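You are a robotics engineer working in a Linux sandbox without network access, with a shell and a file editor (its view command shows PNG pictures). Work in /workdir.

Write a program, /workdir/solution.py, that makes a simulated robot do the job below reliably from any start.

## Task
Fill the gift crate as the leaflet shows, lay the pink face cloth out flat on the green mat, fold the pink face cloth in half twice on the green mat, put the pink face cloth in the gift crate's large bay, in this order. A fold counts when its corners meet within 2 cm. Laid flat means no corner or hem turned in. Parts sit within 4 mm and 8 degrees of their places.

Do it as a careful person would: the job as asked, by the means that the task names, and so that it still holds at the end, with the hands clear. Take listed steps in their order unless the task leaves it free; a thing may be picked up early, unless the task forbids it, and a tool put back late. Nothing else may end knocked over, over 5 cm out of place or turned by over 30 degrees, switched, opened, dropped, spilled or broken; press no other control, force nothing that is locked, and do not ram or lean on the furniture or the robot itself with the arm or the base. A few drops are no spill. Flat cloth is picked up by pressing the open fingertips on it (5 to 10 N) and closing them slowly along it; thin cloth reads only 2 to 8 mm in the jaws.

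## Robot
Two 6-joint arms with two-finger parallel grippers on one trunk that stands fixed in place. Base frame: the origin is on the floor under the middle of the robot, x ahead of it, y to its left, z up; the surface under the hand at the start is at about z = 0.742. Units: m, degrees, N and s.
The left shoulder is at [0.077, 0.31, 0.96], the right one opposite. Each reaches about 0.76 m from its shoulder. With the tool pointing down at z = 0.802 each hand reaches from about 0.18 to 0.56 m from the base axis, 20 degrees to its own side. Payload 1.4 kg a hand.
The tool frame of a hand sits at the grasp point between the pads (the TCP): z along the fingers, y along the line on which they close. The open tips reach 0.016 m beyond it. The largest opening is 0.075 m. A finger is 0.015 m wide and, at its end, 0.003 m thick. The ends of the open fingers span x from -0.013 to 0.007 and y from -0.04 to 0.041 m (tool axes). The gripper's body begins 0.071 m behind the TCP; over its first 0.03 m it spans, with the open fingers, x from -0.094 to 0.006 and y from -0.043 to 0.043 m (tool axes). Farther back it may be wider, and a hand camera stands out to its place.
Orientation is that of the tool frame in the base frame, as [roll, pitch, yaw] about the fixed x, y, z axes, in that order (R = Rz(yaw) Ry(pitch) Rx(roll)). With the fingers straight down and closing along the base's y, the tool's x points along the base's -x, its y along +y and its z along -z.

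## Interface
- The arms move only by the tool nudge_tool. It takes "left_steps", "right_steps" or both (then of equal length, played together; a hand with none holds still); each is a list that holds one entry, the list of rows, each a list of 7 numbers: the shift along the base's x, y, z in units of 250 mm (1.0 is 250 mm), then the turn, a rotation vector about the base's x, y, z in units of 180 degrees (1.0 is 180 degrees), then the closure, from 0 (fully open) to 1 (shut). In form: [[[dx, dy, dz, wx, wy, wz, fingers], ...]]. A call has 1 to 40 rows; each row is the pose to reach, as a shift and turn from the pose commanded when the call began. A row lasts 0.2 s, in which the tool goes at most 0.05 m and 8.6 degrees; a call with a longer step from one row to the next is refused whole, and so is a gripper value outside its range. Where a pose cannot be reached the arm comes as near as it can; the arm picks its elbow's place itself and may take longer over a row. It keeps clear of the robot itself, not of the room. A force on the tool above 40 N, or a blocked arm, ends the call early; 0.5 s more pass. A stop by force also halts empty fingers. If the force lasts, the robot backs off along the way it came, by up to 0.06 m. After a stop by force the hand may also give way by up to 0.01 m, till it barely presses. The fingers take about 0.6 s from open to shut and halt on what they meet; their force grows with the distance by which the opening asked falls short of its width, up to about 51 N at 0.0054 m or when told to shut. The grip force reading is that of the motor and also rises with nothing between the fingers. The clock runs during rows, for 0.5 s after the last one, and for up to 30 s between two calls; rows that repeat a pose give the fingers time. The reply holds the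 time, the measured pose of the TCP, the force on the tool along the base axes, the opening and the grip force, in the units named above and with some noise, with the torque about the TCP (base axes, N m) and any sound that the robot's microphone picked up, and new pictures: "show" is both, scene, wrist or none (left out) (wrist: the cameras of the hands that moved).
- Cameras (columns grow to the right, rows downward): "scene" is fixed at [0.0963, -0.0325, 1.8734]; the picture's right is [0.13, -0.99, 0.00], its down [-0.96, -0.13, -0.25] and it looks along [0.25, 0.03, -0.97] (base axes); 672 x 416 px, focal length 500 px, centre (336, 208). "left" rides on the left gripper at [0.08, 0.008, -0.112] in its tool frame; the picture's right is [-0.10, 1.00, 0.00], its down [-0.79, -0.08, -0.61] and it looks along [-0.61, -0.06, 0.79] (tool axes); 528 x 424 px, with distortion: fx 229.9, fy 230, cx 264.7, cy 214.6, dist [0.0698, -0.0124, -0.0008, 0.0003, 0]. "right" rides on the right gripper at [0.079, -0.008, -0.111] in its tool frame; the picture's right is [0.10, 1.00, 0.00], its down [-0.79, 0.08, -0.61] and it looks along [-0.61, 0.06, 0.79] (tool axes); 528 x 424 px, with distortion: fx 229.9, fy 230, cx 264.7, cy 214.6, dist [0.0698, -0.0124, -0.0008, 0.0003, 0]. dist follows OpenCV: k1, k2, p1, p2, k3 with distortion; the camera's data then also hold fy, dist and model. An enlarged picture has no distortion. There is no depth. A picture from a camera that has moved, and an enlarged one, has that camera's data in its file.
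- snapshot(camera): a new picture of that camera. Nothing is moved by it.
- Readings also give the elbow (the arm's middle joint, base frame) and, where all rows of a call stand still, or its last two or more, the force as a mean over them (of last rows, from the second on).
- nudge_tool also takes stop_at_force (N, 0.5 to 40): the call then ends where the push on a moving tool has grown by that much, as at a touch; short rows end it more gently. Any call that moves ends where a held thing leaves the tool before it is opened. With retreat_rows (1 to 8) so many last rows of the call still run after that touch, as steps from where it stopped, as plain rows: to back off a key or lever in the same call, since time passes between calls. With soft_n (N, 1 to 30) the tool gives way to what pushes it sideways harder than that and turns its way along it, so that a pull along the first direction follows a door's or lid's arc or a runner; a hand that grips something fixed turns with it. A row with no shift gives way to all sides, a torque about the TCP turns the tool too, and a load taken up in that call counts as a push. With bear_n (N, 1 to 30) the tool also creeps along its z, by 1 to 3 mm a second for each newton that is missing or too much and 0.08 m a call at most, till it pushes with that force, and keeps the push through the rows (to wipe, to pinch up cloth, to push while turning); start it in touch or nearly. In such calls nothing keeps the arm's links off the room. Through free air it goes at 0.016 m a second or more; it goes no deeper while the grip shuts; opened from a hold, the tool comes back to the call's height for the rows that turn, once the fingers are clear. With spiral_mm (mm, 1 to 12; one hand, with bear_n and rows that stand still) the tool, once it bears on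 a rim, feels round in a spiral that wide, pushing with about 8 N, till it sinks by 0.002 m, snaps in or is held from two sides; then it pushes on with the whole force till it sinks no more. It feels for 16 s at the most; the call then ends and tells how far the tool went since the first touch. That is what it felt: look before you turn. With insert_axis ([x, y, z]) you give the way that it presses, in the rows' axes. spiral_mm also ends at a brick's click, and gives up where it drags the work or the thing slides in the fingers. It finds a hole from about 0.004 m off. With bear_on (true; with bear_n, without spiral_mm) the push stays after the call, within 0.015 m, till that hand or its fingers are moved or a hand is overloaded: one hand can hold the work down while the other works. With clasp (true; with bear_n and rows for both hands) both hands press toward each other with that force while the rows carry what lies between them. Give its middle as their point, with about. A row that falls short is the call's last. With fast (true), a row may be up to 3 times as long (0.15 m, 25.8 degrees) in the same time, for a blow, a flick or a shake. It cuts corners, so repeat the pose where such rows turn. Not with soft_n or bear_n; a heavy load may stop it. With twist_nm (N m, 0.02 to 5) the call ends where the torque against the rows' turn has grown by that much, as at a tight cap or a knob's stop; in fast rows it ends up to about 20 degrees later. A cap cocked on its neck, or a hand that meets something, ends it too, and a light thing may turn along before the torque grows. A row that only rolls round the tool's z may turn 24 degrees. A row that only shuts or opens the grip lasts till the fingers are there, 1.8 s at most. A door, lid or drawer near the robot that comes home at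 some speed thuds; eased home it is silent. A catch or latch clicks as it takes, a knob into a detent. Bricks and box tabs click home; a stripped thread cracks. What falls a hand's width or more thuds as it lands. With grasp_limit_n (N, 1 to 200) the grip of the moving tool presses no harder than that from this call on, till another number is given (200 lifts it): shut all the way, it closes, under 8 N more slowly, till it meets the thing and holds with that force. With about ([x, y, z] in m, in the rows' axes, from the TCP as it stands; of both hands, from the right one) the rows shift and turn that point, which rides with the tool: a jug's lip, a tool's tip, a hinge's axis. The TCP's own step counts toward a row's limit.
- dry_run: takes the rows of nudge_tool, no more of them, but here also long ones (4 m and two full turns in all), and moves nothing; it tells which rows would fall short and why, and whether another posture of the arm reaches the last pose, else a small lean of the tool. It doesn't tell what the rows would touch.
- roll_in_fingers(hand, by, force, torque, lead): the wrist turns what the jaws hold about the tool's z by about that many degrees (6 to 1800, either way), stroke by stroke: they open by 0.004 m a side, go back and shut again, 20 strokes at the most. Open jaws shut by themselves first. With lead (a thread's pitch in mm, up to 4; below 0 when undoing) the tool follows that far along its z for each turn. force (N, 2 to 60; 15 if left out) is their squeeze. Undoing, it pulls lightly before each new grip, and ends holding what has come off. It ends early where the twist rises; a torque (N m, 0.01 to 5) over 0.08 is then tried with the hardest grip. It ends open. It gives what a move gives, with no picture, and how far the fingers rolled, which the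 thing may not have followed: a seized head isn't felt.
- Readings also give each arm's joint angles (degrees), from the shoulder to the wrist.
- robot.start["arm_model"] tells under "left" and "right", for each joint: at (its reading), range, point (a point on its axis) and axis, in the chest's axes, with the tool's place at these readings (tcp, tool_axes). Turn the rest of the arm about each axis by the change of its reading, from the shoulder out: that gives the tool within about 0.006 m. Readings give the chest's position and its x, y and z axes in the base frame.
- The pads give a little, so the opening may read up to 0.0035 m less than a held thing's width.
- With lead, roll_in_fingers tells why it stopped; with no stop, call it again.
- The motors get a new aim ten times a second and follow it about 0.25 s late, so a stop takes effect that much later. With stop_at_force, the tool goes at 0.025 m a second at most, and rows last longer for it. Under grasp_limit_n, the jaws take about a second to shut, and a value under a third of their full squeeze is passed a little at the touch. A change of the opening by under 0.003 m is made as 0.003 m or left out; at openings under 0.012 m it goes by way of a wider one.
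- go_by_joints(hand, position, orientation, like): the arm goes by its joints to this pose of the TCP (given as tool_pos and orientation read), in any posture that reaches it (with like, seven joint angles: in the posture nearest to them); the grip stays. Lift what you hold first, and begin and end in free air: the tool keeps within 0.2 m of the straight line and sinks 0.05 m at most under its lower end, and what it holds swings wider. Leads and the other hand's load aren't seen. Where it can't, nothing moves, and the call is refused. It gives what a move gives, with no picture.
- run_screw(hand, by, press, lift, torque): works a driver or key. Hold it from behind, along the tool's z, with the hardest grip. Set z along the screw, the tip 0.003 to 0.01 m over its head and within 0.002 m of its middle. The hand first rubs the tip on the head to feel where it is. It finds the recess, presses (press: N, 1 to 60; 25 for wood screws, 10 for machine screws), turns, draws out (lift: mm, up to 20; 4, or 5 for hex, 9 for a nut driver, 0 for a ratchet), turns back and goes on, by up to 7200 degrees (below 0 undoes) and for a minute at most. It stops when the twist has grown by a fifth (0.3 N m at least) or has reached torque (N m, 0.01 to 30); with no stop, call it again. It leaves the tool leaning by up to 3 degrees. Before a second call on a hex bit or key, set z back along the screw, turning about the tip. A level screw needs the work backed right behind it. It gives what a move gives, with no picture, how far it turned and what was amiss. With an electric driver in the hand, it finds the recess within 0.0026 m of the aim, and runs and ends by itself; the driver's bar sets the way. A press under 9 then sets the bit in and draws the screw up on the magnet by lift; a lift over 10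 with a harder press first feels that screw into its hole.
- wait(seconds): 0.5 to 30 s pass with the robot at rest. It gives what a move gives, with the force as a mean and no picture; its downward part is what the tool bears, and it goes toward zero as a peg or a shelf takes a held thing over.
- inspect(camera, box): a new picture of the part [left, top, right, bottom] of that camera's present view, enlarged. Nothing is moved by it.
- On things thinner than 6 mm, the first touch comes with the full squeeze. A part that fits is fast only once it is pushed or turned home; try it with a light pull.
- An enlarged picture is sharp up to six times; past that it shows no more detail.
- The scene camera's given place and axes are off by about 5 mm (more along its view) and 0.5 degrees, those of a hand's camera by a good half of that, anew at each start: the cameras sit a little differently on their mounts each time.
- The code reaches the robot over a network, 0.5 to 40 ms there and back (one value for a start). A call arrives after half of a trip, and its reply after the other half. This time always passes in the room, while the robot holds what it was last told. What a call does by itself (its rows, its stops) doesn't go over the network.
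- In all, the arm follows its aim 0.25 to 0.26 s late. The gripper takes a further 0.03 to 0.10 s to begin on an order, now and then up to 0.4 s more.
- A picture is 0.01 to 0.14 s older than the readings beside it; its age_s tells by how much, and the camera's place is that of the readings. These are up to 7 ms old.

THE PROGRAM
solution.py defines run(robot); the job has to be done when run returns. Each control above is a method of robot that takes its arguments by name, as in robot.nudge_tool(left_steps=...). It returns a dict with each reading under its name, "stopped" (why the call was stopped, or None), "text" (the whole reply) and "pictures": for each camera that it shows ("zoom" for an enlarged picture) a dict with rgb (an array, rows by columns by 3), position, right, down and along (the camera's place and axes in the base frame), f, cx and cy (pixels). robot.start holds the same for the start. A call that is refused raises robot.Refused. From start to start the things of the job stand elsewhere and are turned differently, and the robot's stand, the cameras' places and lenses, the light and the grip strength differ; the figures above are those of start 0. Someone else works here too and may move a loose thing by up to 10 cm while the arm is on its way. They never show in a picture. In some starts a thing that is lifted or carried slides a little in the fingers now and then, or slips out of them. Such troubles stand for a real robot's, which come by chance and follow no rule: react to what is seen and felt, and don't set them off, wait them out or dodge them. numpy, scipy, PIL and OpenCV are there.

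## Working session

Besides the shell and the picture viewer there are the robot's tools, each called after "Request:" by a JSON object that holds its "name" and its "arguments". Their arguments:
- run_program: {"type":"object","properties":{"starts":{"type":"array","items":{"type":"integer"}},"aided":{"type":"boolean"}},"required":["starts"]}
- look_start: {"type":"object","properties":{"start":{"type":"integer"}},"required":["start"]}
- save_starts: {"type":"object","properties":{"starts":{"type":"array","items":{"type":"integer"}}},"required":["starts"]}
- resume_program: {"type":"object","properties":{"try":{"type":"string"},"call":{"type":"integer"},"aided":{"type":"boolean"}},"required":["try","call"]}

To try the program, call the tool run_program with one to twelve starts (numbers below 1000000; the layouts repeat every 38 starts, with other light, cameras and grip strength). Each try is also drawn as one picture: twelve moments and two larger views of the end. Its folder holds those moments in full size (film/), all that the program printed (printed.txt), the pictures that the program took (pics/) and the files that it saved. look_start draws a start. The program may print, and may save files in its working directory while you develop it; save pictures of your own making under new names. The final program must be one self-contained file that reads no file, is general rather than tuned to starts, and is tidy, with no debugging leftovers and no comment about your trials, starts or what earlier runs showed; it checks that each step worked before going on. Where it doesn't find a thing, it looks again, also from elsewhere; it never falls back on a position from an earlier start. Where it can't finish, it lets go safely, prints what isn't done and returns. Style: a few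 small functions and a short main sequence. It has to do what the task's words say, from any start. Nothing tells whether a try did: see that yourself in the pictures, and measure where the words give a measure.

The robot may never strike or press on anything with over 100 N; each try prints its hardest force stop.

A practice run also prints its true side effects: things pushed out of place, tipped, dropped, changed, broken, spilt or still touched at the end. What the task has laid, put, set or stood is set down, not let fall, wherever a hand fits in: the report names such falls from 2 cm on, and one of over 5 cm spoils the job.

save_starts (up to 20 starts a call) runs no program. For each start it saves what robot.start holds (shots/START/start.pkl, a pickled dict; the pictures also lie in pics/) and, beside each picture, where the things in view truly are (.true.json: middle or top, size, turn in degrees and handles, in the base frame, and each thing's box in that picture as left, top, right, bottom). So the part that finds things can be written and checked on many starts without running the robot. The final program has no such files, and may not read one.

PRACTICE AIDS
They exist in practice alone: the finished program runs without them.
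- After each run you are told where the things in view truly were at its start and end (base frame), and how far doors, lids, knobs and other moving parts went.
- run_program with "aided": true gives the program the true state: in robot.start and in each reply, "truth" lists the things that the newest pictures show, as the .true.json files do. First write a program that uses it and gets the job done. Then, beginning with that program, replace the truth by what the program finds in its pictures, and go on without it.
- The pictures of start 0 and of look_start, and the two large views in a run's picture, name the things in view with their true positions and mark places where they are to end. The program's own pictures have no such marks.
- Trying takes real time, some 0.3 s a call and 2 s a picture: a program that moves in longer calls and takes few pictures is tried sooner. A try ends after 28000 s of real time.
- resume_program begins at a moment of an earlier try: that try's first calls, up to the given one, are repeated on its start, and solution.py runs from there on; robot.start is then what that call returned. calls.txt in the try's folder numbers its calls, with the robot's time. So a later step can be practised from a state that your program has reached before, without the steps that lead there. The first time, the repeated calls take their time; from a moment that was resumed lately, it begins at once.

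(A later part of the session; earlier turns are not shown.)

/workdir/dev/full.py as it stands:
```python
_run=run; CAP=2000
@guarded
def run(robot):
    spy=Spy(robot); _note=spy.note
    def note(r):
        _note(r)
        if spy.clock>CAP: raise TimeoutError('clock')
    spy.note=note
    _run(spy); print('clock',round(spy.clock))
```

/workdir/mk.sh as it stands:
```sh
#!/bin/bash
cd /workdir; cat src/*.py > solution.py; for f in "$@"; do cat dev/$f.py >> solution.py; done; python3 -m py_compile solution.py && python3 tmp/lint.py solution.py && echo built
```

View /workdir/tmp/a.png

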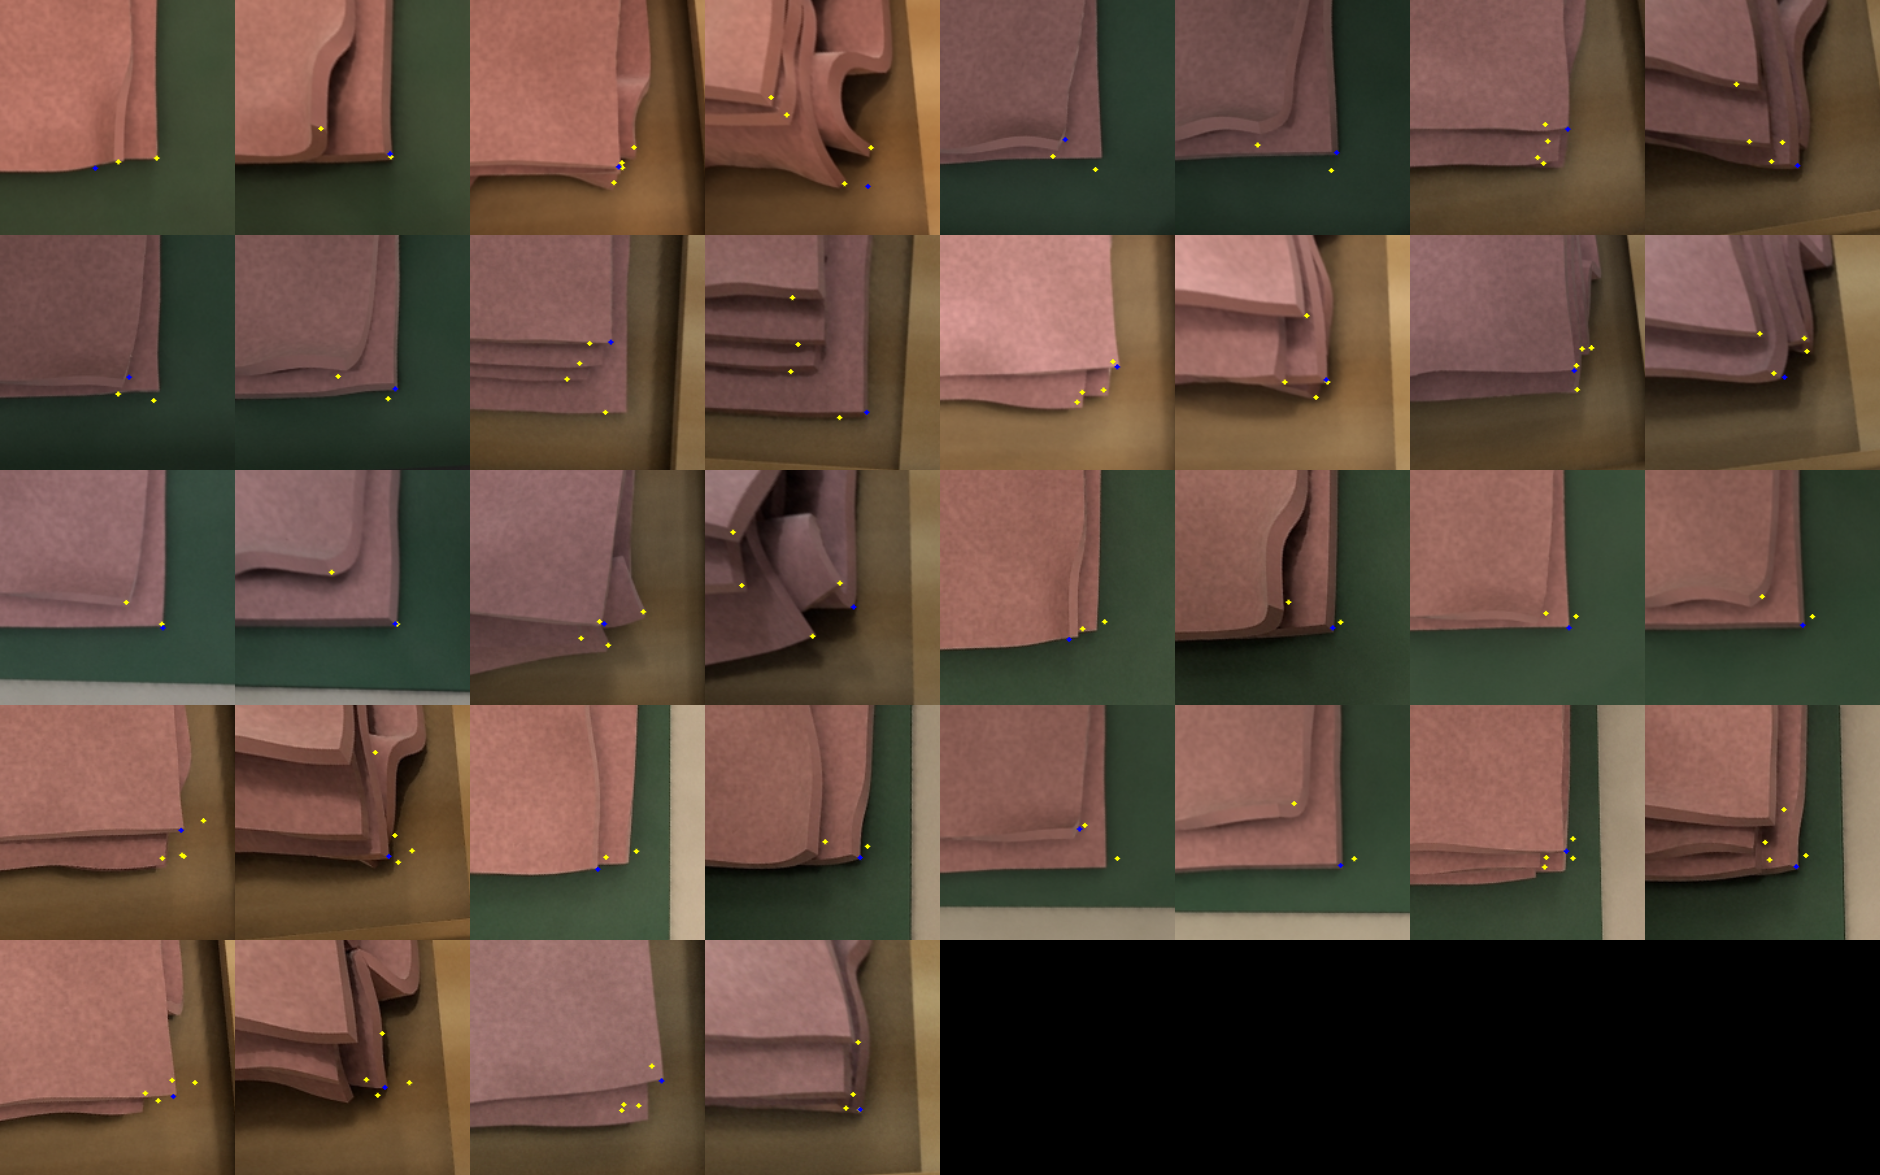

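```bash
cd /workdir && sed -i 's/CAP=2000/CAP=1600/' dev/full.py && ./mk.sh dbg full
```

```text
built
```

Request:
{"name": "run_program", "arguments": {"starts": [0,2,4,5,6,7,9,11,14,16,18,20], "aided": true}}

```text
start 0: the program ran to its end; ended at 769 s after 479 calls; force stops 0; side effects: none; picture: runs/041_start0/film.png
truly, at the start (base frame, m): soap dish middle [0.269, 0.167, 0.751], turned 171.0 degrees; round soap middle [0.556, 0.173, 0.752], turned 39.0 degrees; bath oil vial middle [0.459, 0.24, 0.776], turned 99.0 degrees; salt jar middle [0.592, 0.296, 0.773], turned -76.0 degrees; pink face cloth middle [0.452, -0.106, 0.763], its own corners [[0.458, -0.034, 0.746], [0.4, -0.115, 0.745], [0.478, -0.242, 0.745], [0.531, -0.034, 0.746]], 34% lying open; green mat top [0.433, -0.075, 0.742], turned 90.0 degrees; gift crate's large bay top [0.452, -0.4, 0.745], turned 90.0 degrees; yellow cap middle [0.312, 0.391, 0.753], turned -90.0 degrees; green cap middle [0.353, 0.391, 0.753], turned -90.0 degrees; pink cap middle [0.312, 0.35, 0.753], turned -90.0 degrees; yellow cap middle [0.353, 0.35, 0.753], turned -90.0 degrees; pink cap middle [0.394, 0.391, 0.753], turned -90.0 degrees; green cap middle [0.312, 0.309, 0.753], turned -90.0 degrees; cap tray middle [0.353, 0.35, 0.744], turned -90.0 degrees; green cap middle [0.394, 0.35, 0.753], turned -90.0 degrees; yellow cap middle [0.353, 0.309, 0.753], turned -90.0 degrees
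truly, at the end (base frame, m): soap dish middle [0.313, -0.353, 0.769], turned -90.0 degrees; round soap middle [0.313, -0.352, 0.793], turned 46.0 degrees; bath oil vial middle [0.312, -0.419, 0.794], turned -7.0 degrees; salt jar middle [0.313, -0.466, 0.791], turned 104.0 degrees; pink face cloth middle [0.446, -0.385, 0.761], its own corners [[0.386, -0.443, 0.769], [0.394, -0.443, 0.748], [0.39, -0.442, 0.753], [0.387, -0.444, 0.76]], 24% lying open; green mat top [0.433, -0.075, 0.742], turned 90.0 degrees; gift crate's large bay top [0.452, -0.4, 0.745], turned 90.0 degrees; lavender soap middle [0.368, -0.595, 0.752], turned -86.0 degrees; yellow cap middle [0.312, 0.391, 0.753], turned -90.0 degrees; green cap middle [0.353, 0.391, 0.753], turned -90.0 degrees; mint lip balm middle [0.372, 0.704, 0.776], turned -40.0 degrees; pink cap middle [0.312, 0.35, 0.753], turned -90.0 degrees; gift crate middle [0.408, -0.4, 0.756], turned -90.0 degrees; brown soap box left front ear middle [0.321, -0.709, 0.741], turned to 0.0 degrees (shut 90.0, open 0.0); pink cap middle [0.394, 0.391, 0.753], turned -90.0 degrees; yellow cap middle [0.353, 0.35, 0.753], turned -90.0 degrees
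truly, parts that move: brown soap box left front ear turns from 90 (shut) to 0 (open) degrees: 0 at the start, 0 to 0 on the way, 0 at the end; brown soap box left side turns from 90 (shut) to 0 (open) degrees: 0 at the start, 0 to 0 on the way, 0 at the end; brown soap box inner wall turns from 90 (shut) to 0 (open) degrees: 0 at the start, 0 to 0 on the way, 0 at the end; brown soap box wall top turns from 90 (shut) to 0 (open) degrees: 0 at the start, 0 to 0 on the way, 0 at the end; brown soap box left back ear turns from 90 (shut) to 0 (open) degrees: 0 at the start, 0 to 0 on the way, 0 at the end; brown soap box front wall turns from 90 (shut) to 0 (open) degrees: -0 at the start, -0 to -0 on the way, -0 at the end
clock 768

start 2: the program ran to its end; ended at 1026 s after 617 calls; force stops 0; side effects: none; picture: runs/041_start2/film.png
truly, at the start (base frame, m): soap dish middle [0.269, 0.235, 0.751], turned -95.0 degrees; round soap middle [0.424, 0.265, 0.752], turned 165.0 degrees; bath oil vial middle [0.642, 0.263, 0.776], turned -52.0 degrees; salt jar middle [0.502, 0.147, 0.775], turned 175.0 degrees; pink face cloth middle [0.422, -0.064, 0.763], its own corners [[0.433, -0.005, 0.749], [0.367, -0.071, 0.745], [0.44, -0.207, 0.745], [0.489, 0.005, 0.746]], 33% lying open; green mat top [0.433, -0.025, 0.742], turned 90.0 degrees; gift crate's large bay top [0.452, -0.35, 0.745], turned 90.0 degrees; yellow cap middle [0.312, 0.441, 0.753], turned -90.0 degrees; pink cap middle [0.312, 0.4, 0.753], turned -90.0 degrees; green cap middle [0.353, 0.441, 0.753], turned -90.0 degrees; yellow cap middle [0.353, 0.4, 0.753], turned -90.0 degrees; green cap middle [0.312, 0.359, 0.753], turned -90.0 degrees; cap tray middle [0.353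, 0.4, 0.744], turned -90.0 degrees; pink cap middle [0.394, 0.441, 0.753], turned -90.0 degrees; yellow cap middle [0.353, 0.359, 0.753], turned -90.0 degrees; green cap middle [0.394, 0.4, 0.753], turned -90.0 degrees
truly, at the end (base frame, m): soap dish middle [0.313, -0.303, 0.769], turned -91.0 degrees; round soap middle [0.314, -0.303, 0.793], turned 9.0 degrees; bath oil vial middle [0.312, -0.37, 0.794], turned 115.0 degrees; salt jar middle [0.312, -0.416, 0.791], turned 28.0 degrees; pink face cloth middle [0.444, -0.345, 0.76], its own corners [[0.391, -0.405, 0.772], [0.39, -0.397, 0.783], [0.382, -0.393, 0.752], [0.394, -0.405, 0.756]], 26% lying open; green mat top [0.433, -0.025, 0.742], turned 90.0 degrees; gift crate's large bay top [0.452, -0.35, 0.745], turned 90.0 degrees; yellow cap middle [0.312, 0.441, 0.753], turned -90.0 degrees; green cap middle [0.353, 0.441, 0.753], turned -90.0 degrees; pink cap middle [0.312, 0.4, 0.753], turned -90.0 degrees; lavender soap middle [0.368, -0.545, 0.752], turned -86.0 degrees; yellow cap middle [0.353, 0.4, 0.753], turned -90.0 degrees; pink cap middle [0.394, 0.441, 0.753], turned -90.0 degrees; brown soap box left front ear middle [0.321, -0.659, 0.741], turned to 0.0 degrees (shut 90.0, open 0.0); cap tray middle [0.353, 0.4, 0.744], turned -90.0 degrees; green cap middle [0.312, 0.359, 0.753], turned -90.0 degrees
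truly, parts that move: brown soap box left front ear turns from 90 (shut) to 0 (open) degrees: 0 at the start, 0 to 0 on the way, 0 at the end; brown soap box left side turns from 90 (shut) to 0 (open) degrees: 0 at the start, 0 to 0 on the way, 0 at the end; brown soap box inner wall turns from 90 (shut) to 0 (open) degrees: 0 at the start, 0 to 0 on the way, 0 at the end; brown soap box wall top turns from 90 (shut) to 0 (open) degrees: 0 at the start, 0 to 0 on the way, 0 at the end; brown soap box front wall turns from 90 (shut) to 0 (open) degrees: -0 at the start, -0 to -0 on the way, -0 at the end; brown soap box left back ear turns from 90 (shut) to 0 (open) degrees: 0 at the start, 0 to 0 on the way, 0 at the end
clock 1026

start 4: the program ran to its end; ended at 1606 s after 843 calls; force stops 0; side effects: none; picture: runs/041_start4/film.png
truly, at the start (base frame, m): soap dish middle [0.257, 0.253, 0.751], turned 109.0 degrees; round soap middle [0.393, 0.225, 0.752], turned -92.0 degrees; bath oil vial middle [0.593, 0.218, 0.776], turned 136.0 degrees; salt jar middle [0.742, 0.125, 0.773], turned 13.0 degrees; pink face cloth middle [0.388, -0.007, 0.763], its own corners [[0.368, 0.066, 0.751], [0.338, -0.034, 0.745], [0.452, -0.13, 0.745], [0.428, 0.087, 0.747]], 34% lying open; green mat top [0.383, -0.025, 0.742], turned 90.0 degrees; gift crate's large bay top [0.402, -0.35, 0.745], turned 90.0 degrees; yellow cap middle [0.262, 0.441, 0.753], turned -90.0 degrees; green cap middle [0.303, 0.441, 0.753], turned -90.0 degrees; pink cap middle [0.262, 0.4, 0.753], turned -90.0 degrees; yellow cap middle [0.303, 0.4, 0.753], turned -90.0 degrees; pink cap middle [0.344, 0.441, 0.753], turned -90.0 degrees; green cap middle [0.262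, 0.359, 0.753], turned -90.0 degrees; green cap middle [0.344, 0.4, 0.753], turned -90.0 degrees; cap tray middle [0.303, 0.4, 0.744], turned -90.0 degrees; yellow cap middle [0.303, 0.359, 0.753], turned -90.0 degrees
truly, at the end (base frame, m): soap dish middle [0.264, -0.303, 0.769], turned -90.0 degrees; round soap middle [0.266, -0.304, 0.793], turned 134.0 degrees; bath oil vial middle [0.263, -0.369, 0.794], turned 9.0 degrees; salt jar middle [0.264, -0.417, 0.791], turned -61.0 degrees; pink face cloth middle [0.421, -0.044, 0.746], its own corners [[0.292, -0.177, 0.745], [0.292, 0.087, 0.747], [0.516, 0.093, 0.745], [0.499, -0.175, 0.745]], 89% lying open; green mat top [0.383, -0.025, 0.742], turned 90.0 degrees; gift crate's large bay top [0.402, -0.35, 0.745], turned 90.0 degrees; lavender soap middle [0.318, -0.545, 0.752], turned -86.0 degrees; brown soap box left front ear middle [0.271, -0.659, 0.741], turned to 0.0 degrees (shut 90.0, open 0.0); brown soap box left side middle [0.366, -0.659, 0.741], turned to 0.0 degrees (shut 90.0, open 0.0); charcoal soap middle [0.428, -0.55, 0.752], turned -95.0 degrees; gift crate middle [0.358, -0.35, 0.756], turned -90.0 degrees; pink cap middle [0.344, 0.359, 0.753], turned -90.0 degrees; yellow cap middle [0.303, 0.359, 0.753], turned -90.0 degrees; green cap middle [0.262, 0.359, 0.753], turned -90.0 degrees; brown soap box inner wall middle [0.227, -0.77, 0.741], turned to 0.0 degrees (shut 90.0, open 0.0)
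truly, parts that move: brown soap box left front ear turns from 90 (shut) to 0 (open) degrees: 0 at the start, 0 to 0 on the way, 0 at the end; brown soap box left side turns from 90 (shut) to 0 (open) degrees: 0 at the start, 0 to 0 on the way, 0 at the end; brown soap box left lid wing turns from 90 (shut) to 0 (open) degrees: 0 at the start, 0 to 0 on the way, 0 at the end; brown soap box inner wall turns from 90 (shut) to 0 (open) degrees: 0 at the start, 0 to 0 on the way, 0 at the end; brown soap box front wall turns from 90 (shut) to 0 (open) degrees: -0 at the start, -0 to -0 on the way, -0 at the end; brown soap box left back ear turns from 90 (shut) to 0 (open) degrees: 0 at the start, 0 to 0 on the way, 0 at the end; brown soap box back wall turns from 90 (shut) to 0 (open) degrees: -0 at the start, -0 to -0 on the way, -0 at the end; brown soap box right front ear turns from 90 (shut) to 0 (open) degrees: 0 at the start, 0 to 0 on the way, 0 at the end
EXC TimeoutError('clock') ['run:2351', 'run:2208', 'fold_and_stow:2174', 'see_cloth:1795', 'tour:830', 'travel:672', 'through:611', 'play:600', 'call:565', 'f:2235', 'note:2349']

start 5: the program ran to its end; ended at 807 s after 561 calls; force stops 0; side effects: none; picture: runs/041_start5/film.png
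truly, at the start (base frame, m): soap dish middle [0.307, 0.153, 0.753], turned -20.0 degrees; round soap middle [0.422, 0.217, 0.752], turned 49.0 degrees; bath oil vial middle [0.338, 0.242, 0.776], turned 86.0 degrees; salt jar middle [0.566, 0.221, 0.773], turned 124.0 degrees; pink face cloth middle [0.436, -0.08, 0.763], its own corners [[0.425, -0.007, 0.746], [0.382, -0.103, 0.745], [0.491, -0.207, 0.745], [0.482, 0.011, 0.747]], 34% lying open; green mat top [0.433, -0.075, 0.742], turned 90.0 degrees; gift crate's large bay top [0.452, -0.4, 0.745], turned 90.0 degrees; green cap middle [0.311, 0.309, 0.753], turned -90.0 degrees; yellow cap middle [0.353, 0.309, 0.753], turned -90.0 degrees; pink cap middle [0.394, 0.309, 0.753], turned -90.0 degrees; pink cap middle [0.311, 0.35, 0.753], turned -90.0 degrees; yellow cap middle [0.353, 0.35, 0.753], turned -90.0 degrees; green cap middle [0.394, 0.35, 0.753], turned -90.0 degrees; cap tray middle [0.353, 0.35, 0.744], turned -90.0 degrees; yellow cap middle [0.311, 0.392, 0.753], turned -90.0 degrees; green cap middle [0.353, 0.392, 0.753], turned -90.0 degrees
truly, at the end (base frame, m): soap dish middle [0.314, -0.351, 0.769], turned 90.0 degrees; round soap middle [0.314, -0.352, 0.793], turned -56.0 degrees; bath oil vial middle [0.313, -0.418, 0.794], turned -19.0 degrees; salt jar middle [0.314, -0.466, 0.791], turned 32.0 degrees; pink face cloth middle [0.448, -0.396, 0.761], its own corners [[0.39, -0.447, 0.783], [0.402, -0.456, 0.748], [0.394, -0.457, 0.757], [0.394, -0.459, 0.767]], 24% lying open; gift crate's large bay top [0.452, -0.399, 0.745], turned 90.0 degrees; lavender soap middle [0.368, -0.595, 0.752], turned -86.0 degrees; yellow cap middle [0.311, 0.392, 0.753], turned -90.0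 degrees; green cap middle [0.353, 0.392, 0.753], turned -90.0 degrees; gift crate middle [0.408, -0.399, 0.756], turned -90.0 degrees; pink cap middle [0.311, 0.35, 0.753], turned -90.0 degrees; brown soap box left front ear middle [0.322, -0.709, 0.741], turned to 0.0 degrees (shut 90.0, open 0.0); pink cap middle [0.394, 0.392, 0.753], turned -90.0 degrees; yellow cap middle [0.353, 0.35, 0.753], turned -90.0 degrees; lip balm display middle [0.463, 0.55, 0.782], turned -90.0 degrees; cap tray middle [0.353, 0.35, 0.744], turned -90.0 degrees
truly, parts that move: brown soap box left front ear turns from 90 (shut) to 0 (open) degrees: 0 at the start, 0 to 0 on the way, 0 at the end; brown soap box left side turns from 90 (shut) to 0 (open) degrees: 0 at the start, 0 to 0 on the way, 0 at the end; brown soap box left back ear turns from 90 (shut) to 0 (open) degrees: 0 at the start, 0 to 0 on the way, 0 at the end; brown soap box inner wall turns from 90 (shut) to 0 (open) degrees: 0 at the start, 0 to 0 on the way, 0 at the end; brown soap box front wall turns from 90 (shut) to 0 (open) degrees: -0 at the start, -0 to -0 on the way, -0 at the end; brown soap box wall top turns from 90 (shut) to 0 (open) degrees: 0 at the start, 0 to 0 on the way, 0 at the end
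clock 807

start 6: the program ran to its end; ended at 1022 s after 660 calls; force stops 0; side effects: none; picture: runs/041_start6/film.png
truly, at the start (base frame, m): soap dish middle [0.278, 0.391, 0.751], turned 120.0 degrees; round soap middle [0.375, 0.4, 0.752], turned -64.0 degrees; bath oil vial middle [0.546, 0.437, 0.776], turned -114.0 degrees; salt jar middle [0.454, 0.386, 0.773], turned 95.0 degrees; pink face cloth middle [0.415, 0.166, 0.763], its own corners [[0.432, 0.231, 0.748], [0.364, 0.167, 0.745], [0.438, 0.024, 0.745], [0.468, 0.24, 0.746]], 34% lying open; green mat top [0.383, 0.125, 0.742], turned 90.0 degrees; gift crate's large bay top [0.402, -0.2, 0.745], turned 90.0 degrees; green cap middle [0.262, 0.509, 0.753], turned -90.0 degrees; pink cap middle [0.262, 0.55, 0.753], turned -90.0 degrees; yellow cap middle [0.262, 0.591, 0.753], turned -90.0 degrees; yellow cap middle [0.303, 0.509, 0.753], turned -90.0 degrees; yellow cap middle [0.303, 0.55, 0.753], turned -90.0 degrees; green cap middle [0.303, 0.591, 0.753], turned -90.0 degrees; cap tray middle [0.303, 0.55, 0.744], turned -90.0 degrees; pink cap middle [0.344, 0.509, 0.753], turned -90.0 degrees; green cap middle [0.344, 0.55, 0.753], turned -90.0 degrees
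truly, at the end (base frame, m): soap dish middle [0.263, -0.154, 0.769], turned 90.0 degrees; round soap middle [0.262, -0.154, 0.793], turned -50.0 degrees; bath oil vial middle [0.262, -0.22, 0.794], turned 46.0 degrees; salt jar middle [0.263, -0.267, 0.791], turned -63.0 degrees; pink face cloth middle [0.393, -0.193, 0.761], its own corners [[0.336, -0.247, 0.775], [0.331, -0.244, 0.748], [0.333, -0.252, 0.752], [0.344, -0.257, 0.759]], 26% lying open; green mat top [0.383, 0.125, 0.742], turned 90.0 degrees; gift crate's large bay top [0.402, -0.2, 0.745], turned 90.0 degrees; pink cap middle [0.262, 0.55, 0.753], turned -90.0 degrees; green cap middle [0.262, 0.509, 0.753], turned -90.0 degrees; yellow cap middle [0.262, 0.591, 0.753], turned -90.0 degrees; yellow cap middle [0.303, 0.55, 0.753], turned -90.0 degrees; yellow cap middle [0.303, 0.509, 0.753], turned -90.0 degrees; brown soap box left front ear middle [0.271, -0.509, 0.741], turned to 0.0 degrees (shut 90.0, open 0.0); green cap middle [0.303, 0.591, 0.753], turned -90.0 degrees; brown soap box wall top middle [0.25, -0.62, 0.741], turned to 0.0 degrees (shut 90.0, open 0.0); brown soap box inner wall middle [0.227, -0.62, 0.741], turned to 0.0 degrees (shut 90.0, open 0.0)
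truly, parts that move: brown soap box wall top turns from 90 (shut) to 0 (open) degrees: 0 at the start, 0 to 0 on the way, 0 at the end; brown soap box inner wall turns from 90 (shut) to 0 (open) degrees: 0 at the start, 0 to 0 on the way, 0 at the end; brown soap box front wall turns from 90 (shut) to 0 (open) degrees: -0 at the start, -0 to -0 on the way, -0 at the end; brown soap box left front ear turns from 90 (shut) to 0 (open) degrees: 0 at the start, 0 to 0 on the way, 0 at the end; brown soap box left side turns from 90 (shut) to 0 (open) degrees: 0 at the start, 0 to 0 on the way, 0 at the end; brown soap box right front ear turns from 90 (shut) to 0 (open) degrees: 0 at the start, 0 to 0 on the way, 0 at the end; brown soap box right side turns from 90 (shut) to 0 (open) degrees: 0 at the start, 0 to 0 on the way, 0 at the end; brown soap box left back ear turns from 90 (shut) to 0 (open) degrees: 0 at the start, 0 to 0 on the way, 0 at the end
clock 1022

start 7: the program ran to its end; ended at 1604 s after 828 calls; force stops 0; side effects: face cloth is still touched; picture: runs/041_start7/film.png
truly, at the start (base frame, m): soap dish middle [0.486, 0.24, 0.751], turned 21.0 degrees; round soap middle [0.37, 0.189, 0.753], turned -89.0 degrees; bath oil vial middle [0.363, 0.259, 0.776], turned -127.0 degrees; salt jar middle [0.586, 0.26, 0.773], turned 37.0 degrees; pink face cloth middle [0.386, 0.046, 0.763], its own corners [[0.395, 0.119, 0.748], [0.335, 0.051, 0.745], [0.409, -0.094, 0.745], [0.441, 0.118, 0.747]], 34% lying open; green mat top [0.383, -0.025, 0.742], turned 90.0 degrees; gift crate's large bay top [0.402, -0.35, 0.745], turned 90.0 degrees; yellow cap middle [0.261, 0.442, 0.753], turned -90.0 degrees; green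 cap middle [0.303, 0.442, 0.753], turned -90.0 degrees; pink cap middle [0.261, 0.4, 0.753], turned -90.0 degrees; yellow cap middle [0.303, 0.4, 0.753], turned -90.0 degrees; pink cap middle [0.344, 0.442, 0.753], turned -90.0 degrees; green cap middle [0.261, 0.359, 0.753], turned -90.0 degrees; green cap middle [0.344, 0.4, 0.753], turned -90.0 degrees; cap tray middle [0.303, 0.4, 0.744], turned -90.0 degrees; yellow cap middle [0.303, 0.359, 0.753], turned -90.0 degrees
truly, at the end (base frame, m): soap dish middle [0.264, -0.304, 0.769], turned -90.0 degrees; round soap middle [0.264, -0.303, 0.793], turned -117.0 degrees; bath oil vial middle [0.262, -0.369, 0.794], turned -8.0 degrees; salt jar middle [0.264, -0.416, 0.791], turned -100.0 degrees; pink face cloth middle [0.411, -0.072, 0.772], its own corners [[0.366, -0.101, 0.745], [0.541, -0.153, 0.815], [0.441, 0.039, 0.816], [0.32, 0.049, 0.745]], 48% lying open; green mat top [0.383, -0.025, 0.742], turned 90.0 degrees; gift leaflet middle [0.731, -0.142, 0.873], turned -88.0 degrees; gift crate middle [0.358, -0.35, 0.756], turned -90.0 degrees; pink cap middle [0.344, 0.359, 0.753], turned -90.0 degrees; yellow cap middle [0.303, 0.359, 0.753], turned -90.0 degrees; green cap middle [0.261, 0.359, 0.753], turned -90.0 degrees; display sign middle [0.458, 0.4, 0.78], turned -90.0 degrees; sign rest middle [0.458, 0.4, 0.749], turned -90.0 degrees; green cap middle [0.344, 0.4, 0.753], turned -90.0 degrees; yellow cap middle [0.303, 0.4, 0.753], turned -90.0 degrees; cap tray middle [0.303, 0.4, 0.744], turned -90.0 degrees
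truly, parts that move: brown soap box left side turns from 90 (shut) to 0 (open) degrees: 0 at the start, 0 to 0 on the way, 0 at the end; brown soap box left front ear turns from 90 (shut) to 0 (open) degrees: 0 at the start, 0 to 0 on the way, 0 at the end; brown soap box inner wall turns from 90 (shut) to 0 (open) degrees: 0 at the start, 0 to 0 on the way, 0 at the end; brown soap box left back ear turns from 90 (shut) to 0 (open) degrees: 0 at the start, 0 to 0 on the way, 0 at the end; brown soap box front wall turns from 90 (shut) to 0 (open) degrees: -0 at the start, -0 to -0 on the way, -0 at the end; brown soap box back wall turns from 90 (shut) to 0 (open) degrees: -0 at the start, -0 to -0 on the way, -0 at the end; brown soap box left lid wing turns from 90 (shut) to 0 (open) degrees: 0 at the start, 0 to 0 on the way, 0 at the end; brown soap box lid turns from 90 (shut) to 0 (open) degrees: 0 at the start, 0 to 0 on the way, 0 at the end
EXC TimeoutError('clock') ['run:2351', 'run:2208', 'fold_and_stow:2184', 'spread:2043', 'through:611', 'play:600', 'call:565', 'f:2235', 'note:2349']

start 9: the program ran to its end; ended at 627 s after 380 calls; force stops 0; side effects: none; picture: runs/041_start9/film.png
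truly, at the start (base frame, m): soap dish middle [0.24, 0.313, 0.751], turned -13.0 degrees; round soap middle [0.482, 0.246, 0.753], turned 59.0 degrees; bath oil vial middle [0.689, 0.262, 0.776], turned -5.0 degrees; salt jar middle [0.618, 0.141, 0.773], turned 86.0 degrees; pink face cloth middle [0.418, -0.018, 0.762], its own corners [[0.422, 0.049, 0.745], [0.362, -0.03, 0.745], [0.447, -0.151, 0.745], [0.501, 0.052, 0.746]], 34% lying open; green mat top [0.383, 0.025, 0.742], turned 90.0 degrees; gift crate's large bay top [0.402, -0.3, 0.745], turned 90.0 degrees; pink cap middle [0.344, 0.409, 0.753], turned -90.0 degrees; yellow cap middle [0.303, 0.409, 0.753], turned -90.0 degrees; green cap middle [0.262, 0.409, 0.753], turned -90.0 degrees; green cap middle [0.344, 0.45, 0.753], turned -90.0 degrees; yellow cap middle [0.303, 0.45, 0.753], turned -90.0 degrees; display sign middle [0.458, 0.45, 0.78], turned -90.0 degrees; cap tray middle [0.303, 0.45, 0.744], turned -90.0 degrees; gift crate middle [0.358, -0.3, 0.756], turned -90.0 degrees; sign rest middle [0.458, 0.45, 0.749], turned -90.0 degrees
truly, at the end (base frame, m): soap dish middle [0.263, -0.254, 0.769], turned -90.0 degrees; round soap middle [0.262, -0.255, 0.793], turned -30.0 degrees; bath oil vial middle [0.261, -0.321, 0.794], turned 146.0 degrees; salt jar middle [0.262, -0.368, 0.791], turned 60.0 degrees; pink face cloth middle [0.328, -0.003, 0.754], its own corners [[0.277, -0.066, 0.764], [0.268, -0.069, 0.745], [0.274, -0.076, 0.752], [0.268, -0.068, 0.757]], 27% lying open; green mat top [0.383, 0.025, 0.742], turned 90.0 degrees; gift crate's large bay top [0.401, -0.3, 0.745], turned 90.0 degrees; yellow cap middle [0.262, 0.491, 0.753], turned -90.0 degrees; green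 cap middle [0.303, 0.491, 0.753], turned -90.0 degrees; pink cap middle [0.262, 0.45, 0.753], turned -90.0 degrees; lavender soap middle [0.318, -0.495, 0.752], turned -86.0 degrees; yellow cap middle [0.303, 0.45, 0.753], turned -90.0 degrees; brown soap box left front ear middle [0.271, -0.609, 0.741], turned to 0.0 degrees (shut 90.0, open 0.0); pink cap middle [0.344, 0.491, 0.753], turned -90.0 degrees; green cap middle [0.262, 0.409, 0.753], turned -90.0 degrees; cap tray middle [0.303, 0.45, 0.744], turned -90.0 degrees
truly, parts that move: brown soap box left side turns from 90 (shut) to 0 (open) degrees: 0 at the start, 0 to 0 on the way, 0 at the end; brown soap box left back ear turns from 90 (shut) to 0 (open) degrees: 0 at the start, 0 to 0 on the way, 0 at the end; brown soap box right side turns from 90 (shut) to 0 (open) degrees: 0 at the start, 0 to 0 on the way, 0 at the end; brown soap box left lid wing turns from 90 (shut) to 0 (open) degrees: 0 at the start, 0 to 0 on the way, 0 at the end; brown soap box lid turns from 90 (shut) to 0 (open) degrees: 0 at the start, 0 to 0 on the way, 0 at the end; brown soap box back wall turns from 90 (shut) to 0 (open) degrees: -0 at the start, -0 to -0 on the way, -0 at the end; brown soap box inner wall turns from 90 (shut) to 0 (open) degrees: 0 at the start, 0 to 0 on the way, 0 at the end; brown soap box front wall turns from 90 (shut) to 0 (open) degrees: -0 at the start, -0 to -0 on the way, -0 at the end
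Not done: folding the cloth and laying it in the bay; checking the crate (the crate was not found).
clock 627

start 11: the program ran to its end; ended at 666 s after 431 calls; force stops 0; side effects: none; picture: runs/041_start11/film.png
truly, at the start (base frame, m): soap dish middle [0.631, 0.273, 0.751], turned 56.0 degrees; round soap middle [0.284, 0.191, 0.752], turned -61.0 degrees; bath oil vial middle [0.533, 0.142, 0.776], turned -20.0 degrees; salt jar middle [0.451, 0.182, 0.773], turned 38.0 degrees; pink face cloth middle [0.409, -0.062, 0.761], its own corners [[0.38, 0.018, 0.751], [0.351, -0.087, 0.745], [0.477, -0.186, 0.745], [0.448, 0.028, 0.749]], 36% lying open; green mat top [0.383, -0.075, 0.742], turned 90.0 degrees; gift crate's large bay top [0.402, -0.4, 0.745], turned 90.0 degrees; yellow cap middle [0.262, 0.391, 0.753], turned -90.0 degrees; green cap middle [0.303, 0.391, 0.753], turned -90.0 degrees; pink cap middle [0.344, 0.391, 0.753], turned -90.0 degrees; pink cap middle [0.262, 0.35, 0.753], turned -90.0 degrees; yellow cap middle [0.303, 0.35, 0.753], turned -90.0 degrees; green cap middle [0.344, 0.35, 0.753], turned -90.0 degrees; cap tray middle [0.303, 0.35, 0.744], turned -90.0 degrees; gift crate middle [0.358, -0.4, 0.756], turned -90.0 degrees; green cap middle [0.262, 0.309, 0.753], turned -90.0 degrees
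truly, at the end (base frame, m): soap dish middle [0.263, -0.353, 0.769], turned 90.0 degrees; round soap middle [0.263, -0.354, 0.793], turned -106.0 degrees; bath oil vial middle [0.262, -0.42, 0.794], turned 83.0 degrees; salt jar middle [0.263, -0.467, 0.791], turned -145.0 degrees; pink face cloth middle [0.396, -0.386, 0.762], its own corners [[0.338, -0.445, 0.772], [0.341, -0.437, 0.748], [0.341, -0.442, 0.751], [0.334, -0.443, 0.763]], 24% lying open; green mat top [0.383, -0.075, 0.742], turned 90.0 degrees; gift crate's large bay top [0.402, -0.401, 0.745], turned 90.0 degrees; lavender soap middle [0.318, -0.595, 0.752], turned -86.0 degrees; yellow cap middle [0.262, 0.391, 0.753], turned -90.0 degrees; green cap middle [0.303, 0.391, 0.753], turned -90.0 degrees; mint lip balm middle [0.322, 0.704, 0.776], turned -40.0 degrees; lip balm display middle [0.413, 0.55, 0.782], turned -90.0 degrees; gift crate middle [0.358, -0.401, 0.756], turned -90.0 degrees; pink cap middle [0.344, 0.391, 0.753], turned -90.0 degrees; brown soap box left front ear middle [0.271, -0.709, 0.741], turned to 0.0 degrees (shut 90.0, open 0.0); pink cap middle [0.262, 0.35, 0.753], turned -90.0 degrees
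truly, parts that move: brown soap box left side turns from 90 (shut) to 0 (open) degrees: 0 at the start, 0 to 0 on the way, 0 at the end; brown soap box left front ear turns from 90 (shut) to 0 (open) degrees: 0 at the start, 0 to 0 on the way, 0 at the end; brown soap box left back ear turns from 90 (shut) to 0 (open) degrees: 0 at the start, 0 to 0 on the way, 0 at the end; brown soap box inner wall turns from 90 (shut) to 0 (open) degrees: 0 at the start, 0 to 0 on the way, 0 at the end; brown soap box front wall turns from 90 (shut) to 0 (open) degrees: -0 at the start, -0 to -0 on the way, -0 at the end; brown soap box back wall turns from 90 (shut) to 0 (open) degrees: -0 at the start, -0 to -0 on the way, -0 at the end; brown soap box left lid wing turns from 90 (shut) to 0 (open) degrees: 0 at the start, 0 to 0 on the way, 0 at the end; brown soap box wall top turns from 90 (shut) to 0 (open) degrees: 0 at the start, 0 to 0 on the way, 0 at the end
clock 666

start 14: the program ran to its end; ended at 774 s after 483 calls; force stops 0; side effects: none; picture: runs/041_start14/film.png
truly, at the start (base frame, m): soap dish middle [0.356, 0.192, 0.753], turned -3.0 degrees; round soap middle [0.636, 0.268, 0.752], turned -169.0 degrees; bath oil vial middle [0.466, 0.24, 0.776], turned -80.0 degrees; salt jar middle [0.329, 0.283, 0.773], turned -90.0 degrees; pink face cloth middle [0.448, 0.005, 0.763], its own corners [[0.437, 0.08, 0.748], [0.395, -0.017, 0.745], [0.501, -0.124, 0.745], [0.498, 0.094, 0.747]], 34% lying open; green mat top [0.433, -0.025, 0.742], turned 90.0 degrees; gift crate's large bay top [0.452, -0.35, 0.745], turned 90.0 degrees; yellow cap middle [0.353, 0.359, 0.753], turned -90.0 degrees; pink cap middle [0.394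, 0.359, 0.753], turned -90.0 degrees; green cap middle [0.312, 0.359, 0.753], turned -90.0 degrees; yellow cap middle [0.353, 0.4, 0.753], turned -90.0 degrees; green cap middle [0.394, 0.4, 0.753], turned -90.0 degrees; pink cap middle [0.312, 0.4, 0.753], turned -90.0 degrees; cap tray middle [0.353, 0.4, 0.744], turned -90.0 degrees; gift crate middle [0.408, -0.35, 0.756], turned -90.0 degrees; display sign middle [0.508, 0.4, 0.78], turned -90.0 degrees
truly, at the end (base frame, m): soap dish middle [0.314, -0.303, 0.769], turned -90.0 degrees; round soap middle [0.312, -0.305, 0.793], turned 82.0 degrees; bath oil vial middle [0.312, -0.369, 0.794], turned 117.0 degrees; salt jar middle [0.313, -0.417, 0.791], turned -90.0 degrees; pink face cloth middle [0.451, -0.334, 0.761], its own corners [[0.396, -0.387, 0.777], [0.392, -0.375, 0.748], [0.392, -0.391, 0.752], [0.399, -0.398, 0.765]], 26% lying open; green mat top [0.433, -0.025, 0.742], turned 90.0 degrees; gift crate's large bay top [0.452, -0.351, 0.745], turned 90.0 degrees; yellow cap middle [0.312, 0.441, 0.753], turned -90.0 degrees; lavender soap middle [0.368, -0.545, 0.752], turned -86.0 degrees; green cap middle [0.353, 0.441, 0.753], turned -90.0 degrees; pink cap middle [0.312, 0.4, 0.753], turned -90.0 degrees; brown soap box left front ear middle [0.321, -0.659, 0.741], turned to 0.0 degrees (shut 90.0, open 0.0); yellow cap middle [0.353, 0.4, 0.753], turned -90.0 degrees; pink cap middle [0.394, 0.441, 0.753], turned -90.0 degrees; green cap middle [0.312, 0.359, 0.753], turned -90.0 degrees; cap tray middle [0.353, 0.4, 0.744], turned -90.0 degrees
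truly, parts that move: brown soap box left front ear turns from 90 (shut) to 0 (open) degrees: 0 at the start, 0 to 0 on the way, 0 at the end; brown soap box left side turns from 90 (shut) to 0 (open) degrees: 0 at the start, 0 to 0 on the way, 0 at the end; brown soap box inner wall turns from 90 (shut) to 0 (open) degrees: 0 at the start, 0 to 0 on the way, 0 at the end; brown soap box wall top turns from 90 (shut) to 0 (open) degrees: 0 at the start, 0 to 0 on the way, 0 at the end; brown soap box front wall turns from 90 (shut) to 0 (open) degrees: -0 at the start, -0 to -0 on the way, -0 at the end; brown soap box left back ear turns from 90 (shut) to 0 (open) degrees: 0 at the start, 0 to 0 on the way, 0 at the end; brown soap box back wall turns from 90 (shut) to 0 (open) degrees: -0 at the start, -0 to -0 on the way, -0 at the end
clock 774

start 16: the program ran to its end; ended at 1097 s after 601 calls; force stops 0; side effects: none; picture: runs/041_start16/film.png
truly, at the start (base frame, m): soap dish middle [0.254, 0.334, 0.751], turned 3.0 degrees; round soap middle [0.373, 0.334, 0.752], turned -107.0 degrees; bath oil vial middle [0.565, 0.344, 0.776], turned 11.0 degrees; salt jar middle [0.471, 0.368, 0.773], turned -70.0 degrees; pink face cloth middle [0.437, 0.151, 0.764], its own corners [[0.44, 0.222, 0.745], [0.384, 0.139, 0.745], [0.474, 0.022, 0.745], [0.506, 0.226, 0.747]], 33% lying open; green mat top [0.383, 0.075, 0.742], turned 90.0 degrees; gift crate's large bay top [0.402, -0.25, 0.745], turned 90.0 degrees; pink cap middle [0.261, 0.5, 0.753], turned -90.0 degrees; yellow cap middle [0.261, 0.542, 0.753], turned -90.0 degrees; green cap middle [0.261, 0.459, 0.753], turned -90.0 degrees; yellow cap middle [0.303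, 0.5, 0.753], turned -90.0 degrees; green cap middle [0.303, 0.542, 0.753], turned -90.0 degrees; yellow cap middle [0.303, 0.459, 0.753], turned -90.0 degrees; gift crate middle [0.358, -0.25, 0.756], turned -90.0 degrees; cap tray middle [0.303, 0.5, 0.744], turned -90.0 degrees; green cap middle [0.344, 0.5, 0.753], turned -90.0 degrees
truly, at the end (base frame, m): soap dish middle [0.265, -0.203, 0.769], turned -90.0 degrees; round soap middle [0.265, -0.205, 0.793], turned 162.0 degrees; bath oil vial middle [0.263, -0.269, 0.794], turned -63.0 degrees; salt jar middle [0.471, 0.368, 0.773], turned -70.0 degrees; pink face cloth middle [0.437, 0.151, 0.764], its own corners [[0.44, 0.222, 0.745], [0.384, 0.139, 0.745], [0.474, 0.022, 0.745], [0.506, 0.226, 0.747]], 33% lying open; green mat top [0.383, 0.075, 0.742], turned 90.0 degrees; gift crate's large bay top [0.402, -0.25, 0.745], turned 90.0 degrees; yellow cap middle [0.261, 0.542, 0.753], turned -90.0 degrees; pink cap middle [0.261, 0.5, 0.753], turned -90.0 degrees; green cap middle [0.303, 0.542, 0.753], turned -90.0 degrees; green cap middle [0.261, 0.459, 0.753], turned -90.0 degrees; yellow cap middle [0.303, 0.5, 0.753], turned -90.0 degrees; brown soap box left front ear middle [0.272, -0.559, 0.741], turned to 0.0 degrees (shut 90.0, open 0.0); yellow cap middle [0.303, 0.459, 0.753], turned -90.0 degrees; cap tray middle [0.303, 0.5, 0.744], turned -90.0 degrees; pink cap middle [0.344, 0.542, 0.753], turned -90.0 degrees
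truly, parts that move: brown soap box left front ear turns from 90 (shut) to 0 (open) degrees: 0 at the start, 0 to 0 on the way, 0 at the end; brown soap box inner wall turns from 90 (shut) to 0 (open) degrees: 0 at the start, 0 to 0 on the way, 0 at the end; brown soap box wall top turns from 90 (shut) to 0 (open) degrees: 0 at the start, 0 to 0 on the way, 0 at the end; brown soap box front wall turns from 90 (shut) to 0 (open) degrees: -0 at the start, -0 to -0 on the way, -0 at the end; brown soap box left side turns from 90 (shut) to 0 (open) degrees: 0 at the start, 0 to 0 on the way, 0 at the end; brown soap box left back ear turns from 90 (shut) to 0 (open) degrees: 0 at the start, 0 to 0 on the way, 0 at the end; brown soap box left lid wing turns from 90 (shut) to 0 (open) degrees: 0 at the start, 0 to 0 on the way, 0 at the end; brown soap box lid turns from 90 (shut) to 0 (open) degrees: 0 at the start, 0 to 0 on the way, 0 at the end
Not done: filling the crate; folding the cloth and laying it in the bay; checking the crate (the salt jar is not in its place).
clock 1097

start 18: the program ran to its end; ended at 1463 s after 843 calls; force stops 0; side effects: none; picture: runs/041_start18/film.png
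truly, at the start (base frame, m): soap dish middle [0.285, 0.319, 0.753], turned -90.0 degrees; round soap middle [0.373, 0.355, 0.752], turned -11.0 degrees; bath oil vial middle [0.442, 0.358, 0.776], turned 106.0 degrees; salt jar middle [0.548, 0.42, 0.773], turned -90.0 degrees; pink face cloth middle [0.399, 0.1, 0.763], its own corners [[0.378, 0.166, 0.746], [0.356, 0.067, 0.745], [0.483, -0.007, 0.745], [0.445, 0.198, 0.746]], 34% lying open; green mat top [0.383, 0.075, 0.742], turned 90.0 degrees; gift crate's large bay top [0.402, -0.25, 0.745], turned 90.0 degrees; gift crate middle [0.358, -0.25, 0.756], turned -90.0 degrees; yellow cap middle [0.303, 0.459, 0.753], turned -90.0 degrees; pink cap middle [0.344, 0.459, 0.753], turned -90.0 degrees; green cap middle [0.261, 0.459, 0.753], turned -90.0 degrees; yellow cap middle [0.303, 0.5, 0.753], turned -90.0 degrees; green cap middle [0.344, 0.5, 0.753], turned -90.0 degrees; pink cap middle [0.261, 0.5, 0.753], turned -90.0 degrees; cap tray middle [0.303, 0.5, 0.744], turned -90.0 degrees; display sign middle [0.458, 0.5, 0.78], turned -90.0 degrees
truly, at the end (base frame, m): soap dish middle [0.262, -0.204, 0.769], turned -90.0 degrees; round soap middle [0.262, -0.204, 0.793], turned 86.0 degrees; bath oil vial middle [0.261, -0.27, 0.794], turned -61.0 degrees; salt jar middle [0.263, -0.317, 0.791], turned 111.0 degrees; pink face cloth middle [0.331, 0.001, 0.754], its own corners [[0.265, -0.063, 0.745], [0.275, -0.067, 0.754], [0.274, -0.066, 0.759], [0.278, -0.059, 0.768]], 26% lying open; green mat top [0.383, 0.075, 0.742], turned 90.0 degrees; gift crate's large bay top [0.4, -0.25, 0.745], turned 90.0 degrees; yellow cap middle [0.261, 0.542, 0.753], turned -90.0 degrees; pink cap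 middle [0.261, 0.5, 0.753], turned -90.0 degrees; green cap middle [0.303, 0.542, 0.753], turned -90.0 degrees; yellow cap middle [0.303, 0.5, 0.753], turned -90.0 degrees; green cap middle [0.261, 0.459, 0.753], turned -90.0 degrees; brown soap box left front ear middle [0.272, -0.559, 0.741], turned to 0.0 degrees (shut 90.0, open 0.0); yellow cap middle [0.303, 0.459, 0.753], turned -90.0 degrees; pink cap middle [0.344, 0.542, 0.753], turned -90.0 degrees; cap tray middle [0.303, 0.5, 0.744], turned -90.0 degrees
truly, parts that move: brown soap box left side turns from 90 (shut) to 0 (open) degrees: 0 at the start, 0 to 0 on the way, 0 at the end; brown soap box left back ear turns from 90 (shut) to 0 (open) degrees: 0 at the start, 0 to 0 on the way, 0 at the end; brown soap box back wall turns from 90 (shut) to 0 (open) degrees: -0 at the start, -0 to -0 on the way, -0 at the end; brown soap box left lid wing turns from 90 (shut) to 0 (open) degrees: 0 at the start, 0 to 0 on the way, 0 at the end; brown soap box lid turns from 90 (shut) to 0 (open) degrees: 0 at the start, 0 to 0 on the way, 0 at the end; brown soap box left front ear turns from 90 (shut) to 0 (open) degrees: 0 at the start, 0 to 0 on the way, 0 at the end; brown soap box right side turns from 90 (shut) to 0 (open) degrees: 0 at the start, 0 to 0 on the way, 0 at the end; brown soap box inner wall turns from 90 (shut) to 0 (open) degrees: 0 at the start, 0 to 0 on the way, 0 at the end
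Not done: folding the cloth and laying it in the bay; checking the crate (the crate was not found).
clock 1463

start 20: the program ran to its end; ended at 693 s after 465 calls; force stops 0; side effects: none; picture: runs/041_start20/film.png
truly, at the start (base frame, m): soap dish middle [0.332, 0.189, 0.751], turned -79.0 degrees; round soap middle [0.437, 0.189, 0.752], turned -175.0 degrees; bath oil vial middle [0.592, 0.229, 0.776], turned 95.0 degrees; salt jar middle [0.545, 0.151, 0.773], turned 49.0 degrees; pink face cloth middle [0.429, -0.063, 0.762], its own corners [[0.452, 0.008, 0.748], [0.375, -0.048, 0.745], [0.429, -0.206, 0.745], [0.511, -0.005, 0.746]], 34% lying open; green mat top [0.433, -0.075, 0.742], turned 90.0 degrees; gift crate's large bay top [0.452, -0.4, 0.745], turned 90.0 degrees; yellow cap middle [0.312, 0.391, 0.753], turned -90.0 degrees; green cap middle [0.353, 0.391, 0.753], turned -90.0 degrees; pink cap middle [0.312, 0.35, 0.753], turned -90.0 degrees; yellow cap middle [0.353, 0.35, 0.753], turned -90.0 degrees; pink cap middle [0.394, 0.391, 0.753], turned -90.0 degrees; green cap middle [0.312, 0.309, 0.753], turned -90.0 degrees; cap tray middle [0.353, 0.35, 0.744], turned -90.0 degrees; green cap middle [0.394, 0.35, 0.753], turned -90.0 degrees; gift crate middle [0.408, -0.4, 0.756], turned -90.0 degrees
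truly, at the end (base frame, m): soap dish middle [0.313, -0.353, 0.769], turned -90.0 degrees; round soap middle [0.313, -0.353, 0.793], turned 67.0 degrees; bath oil vial middle [0.312, -0.419, 0.794], turned -99.0 degrees; salt jar middle [0.311, -0.466, 0.791], turned -176.0 degrees; pink face cloth middle [0.453, -0.391, 0.762], its own corners [[0.4, -0.45, 0.768], [0.406, -0.442, 0.748], [0.406, -0.45, 0.749], [0.386, -0.448, 0.756]], 24% lying open; green mat top [0.433, -0.075, 0.742], turned 90.0 degrees; gift crate's large bay top [0.451, -0.4, 0.745], turned 90.0 degrees; lavender soap middle [0.368, -0.595, 0.752], turned -86.0 degrees; yellow cap middle [0.312, 0.391, 0.753], turned -90.0 degrees; mint lip balm middle [0.372, 0.704, 0.776], turned -40.0 degrees; gift crate middle [0.407, -0.4, 0.756], turned -90.0 degrees; green cap middle [0.353, 0.391, 0.753], turned -90.0 degrees; pink cap middle [0.312, 0.35, 0.753], turned -90.0 degrees; brown soap box left front ear middle [0.321, -0.709, 0.741], turned to 0.0 degrees (shut 90.0, open 0.0); rose lip balm middle [0.418, 0.704, 0.776], turned -40.0 degrees; honey lip balm middle [0.372, 0.75, 0.776], turned -90.0 degrees
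truly, parts that move: brown soap box left side turns from 90 (shut) to 0 (open) degrees: 0 at the start, 0 to 0 on the way, 0 at the end; brown soap box inner wall turns from 90 (shut) to 0 (open) degrees: 0 at the start, 0 to 0 on the way, 0 at the end; brown soap box left back ear turns from 90 (shut) to 0 (open) degrees: 0 at the start, 0 to 0 on the way, 0 at the end; brown soap box left front ear turns from 90 (shut) to 0 (open) degrees: 0 at the start, 0 to 0 on the way, 0 at the end; brown soap box front wall turns from 90 (shut) to 0 (open) degrees: -0 at the start, -0 to -0 on the way, -0 at the end; brown soap box wall top turns from 90 (shut) to 0 (open) degrees: 0 at the start, 0 to 0 on the way, 0 at the end
clock 693
```

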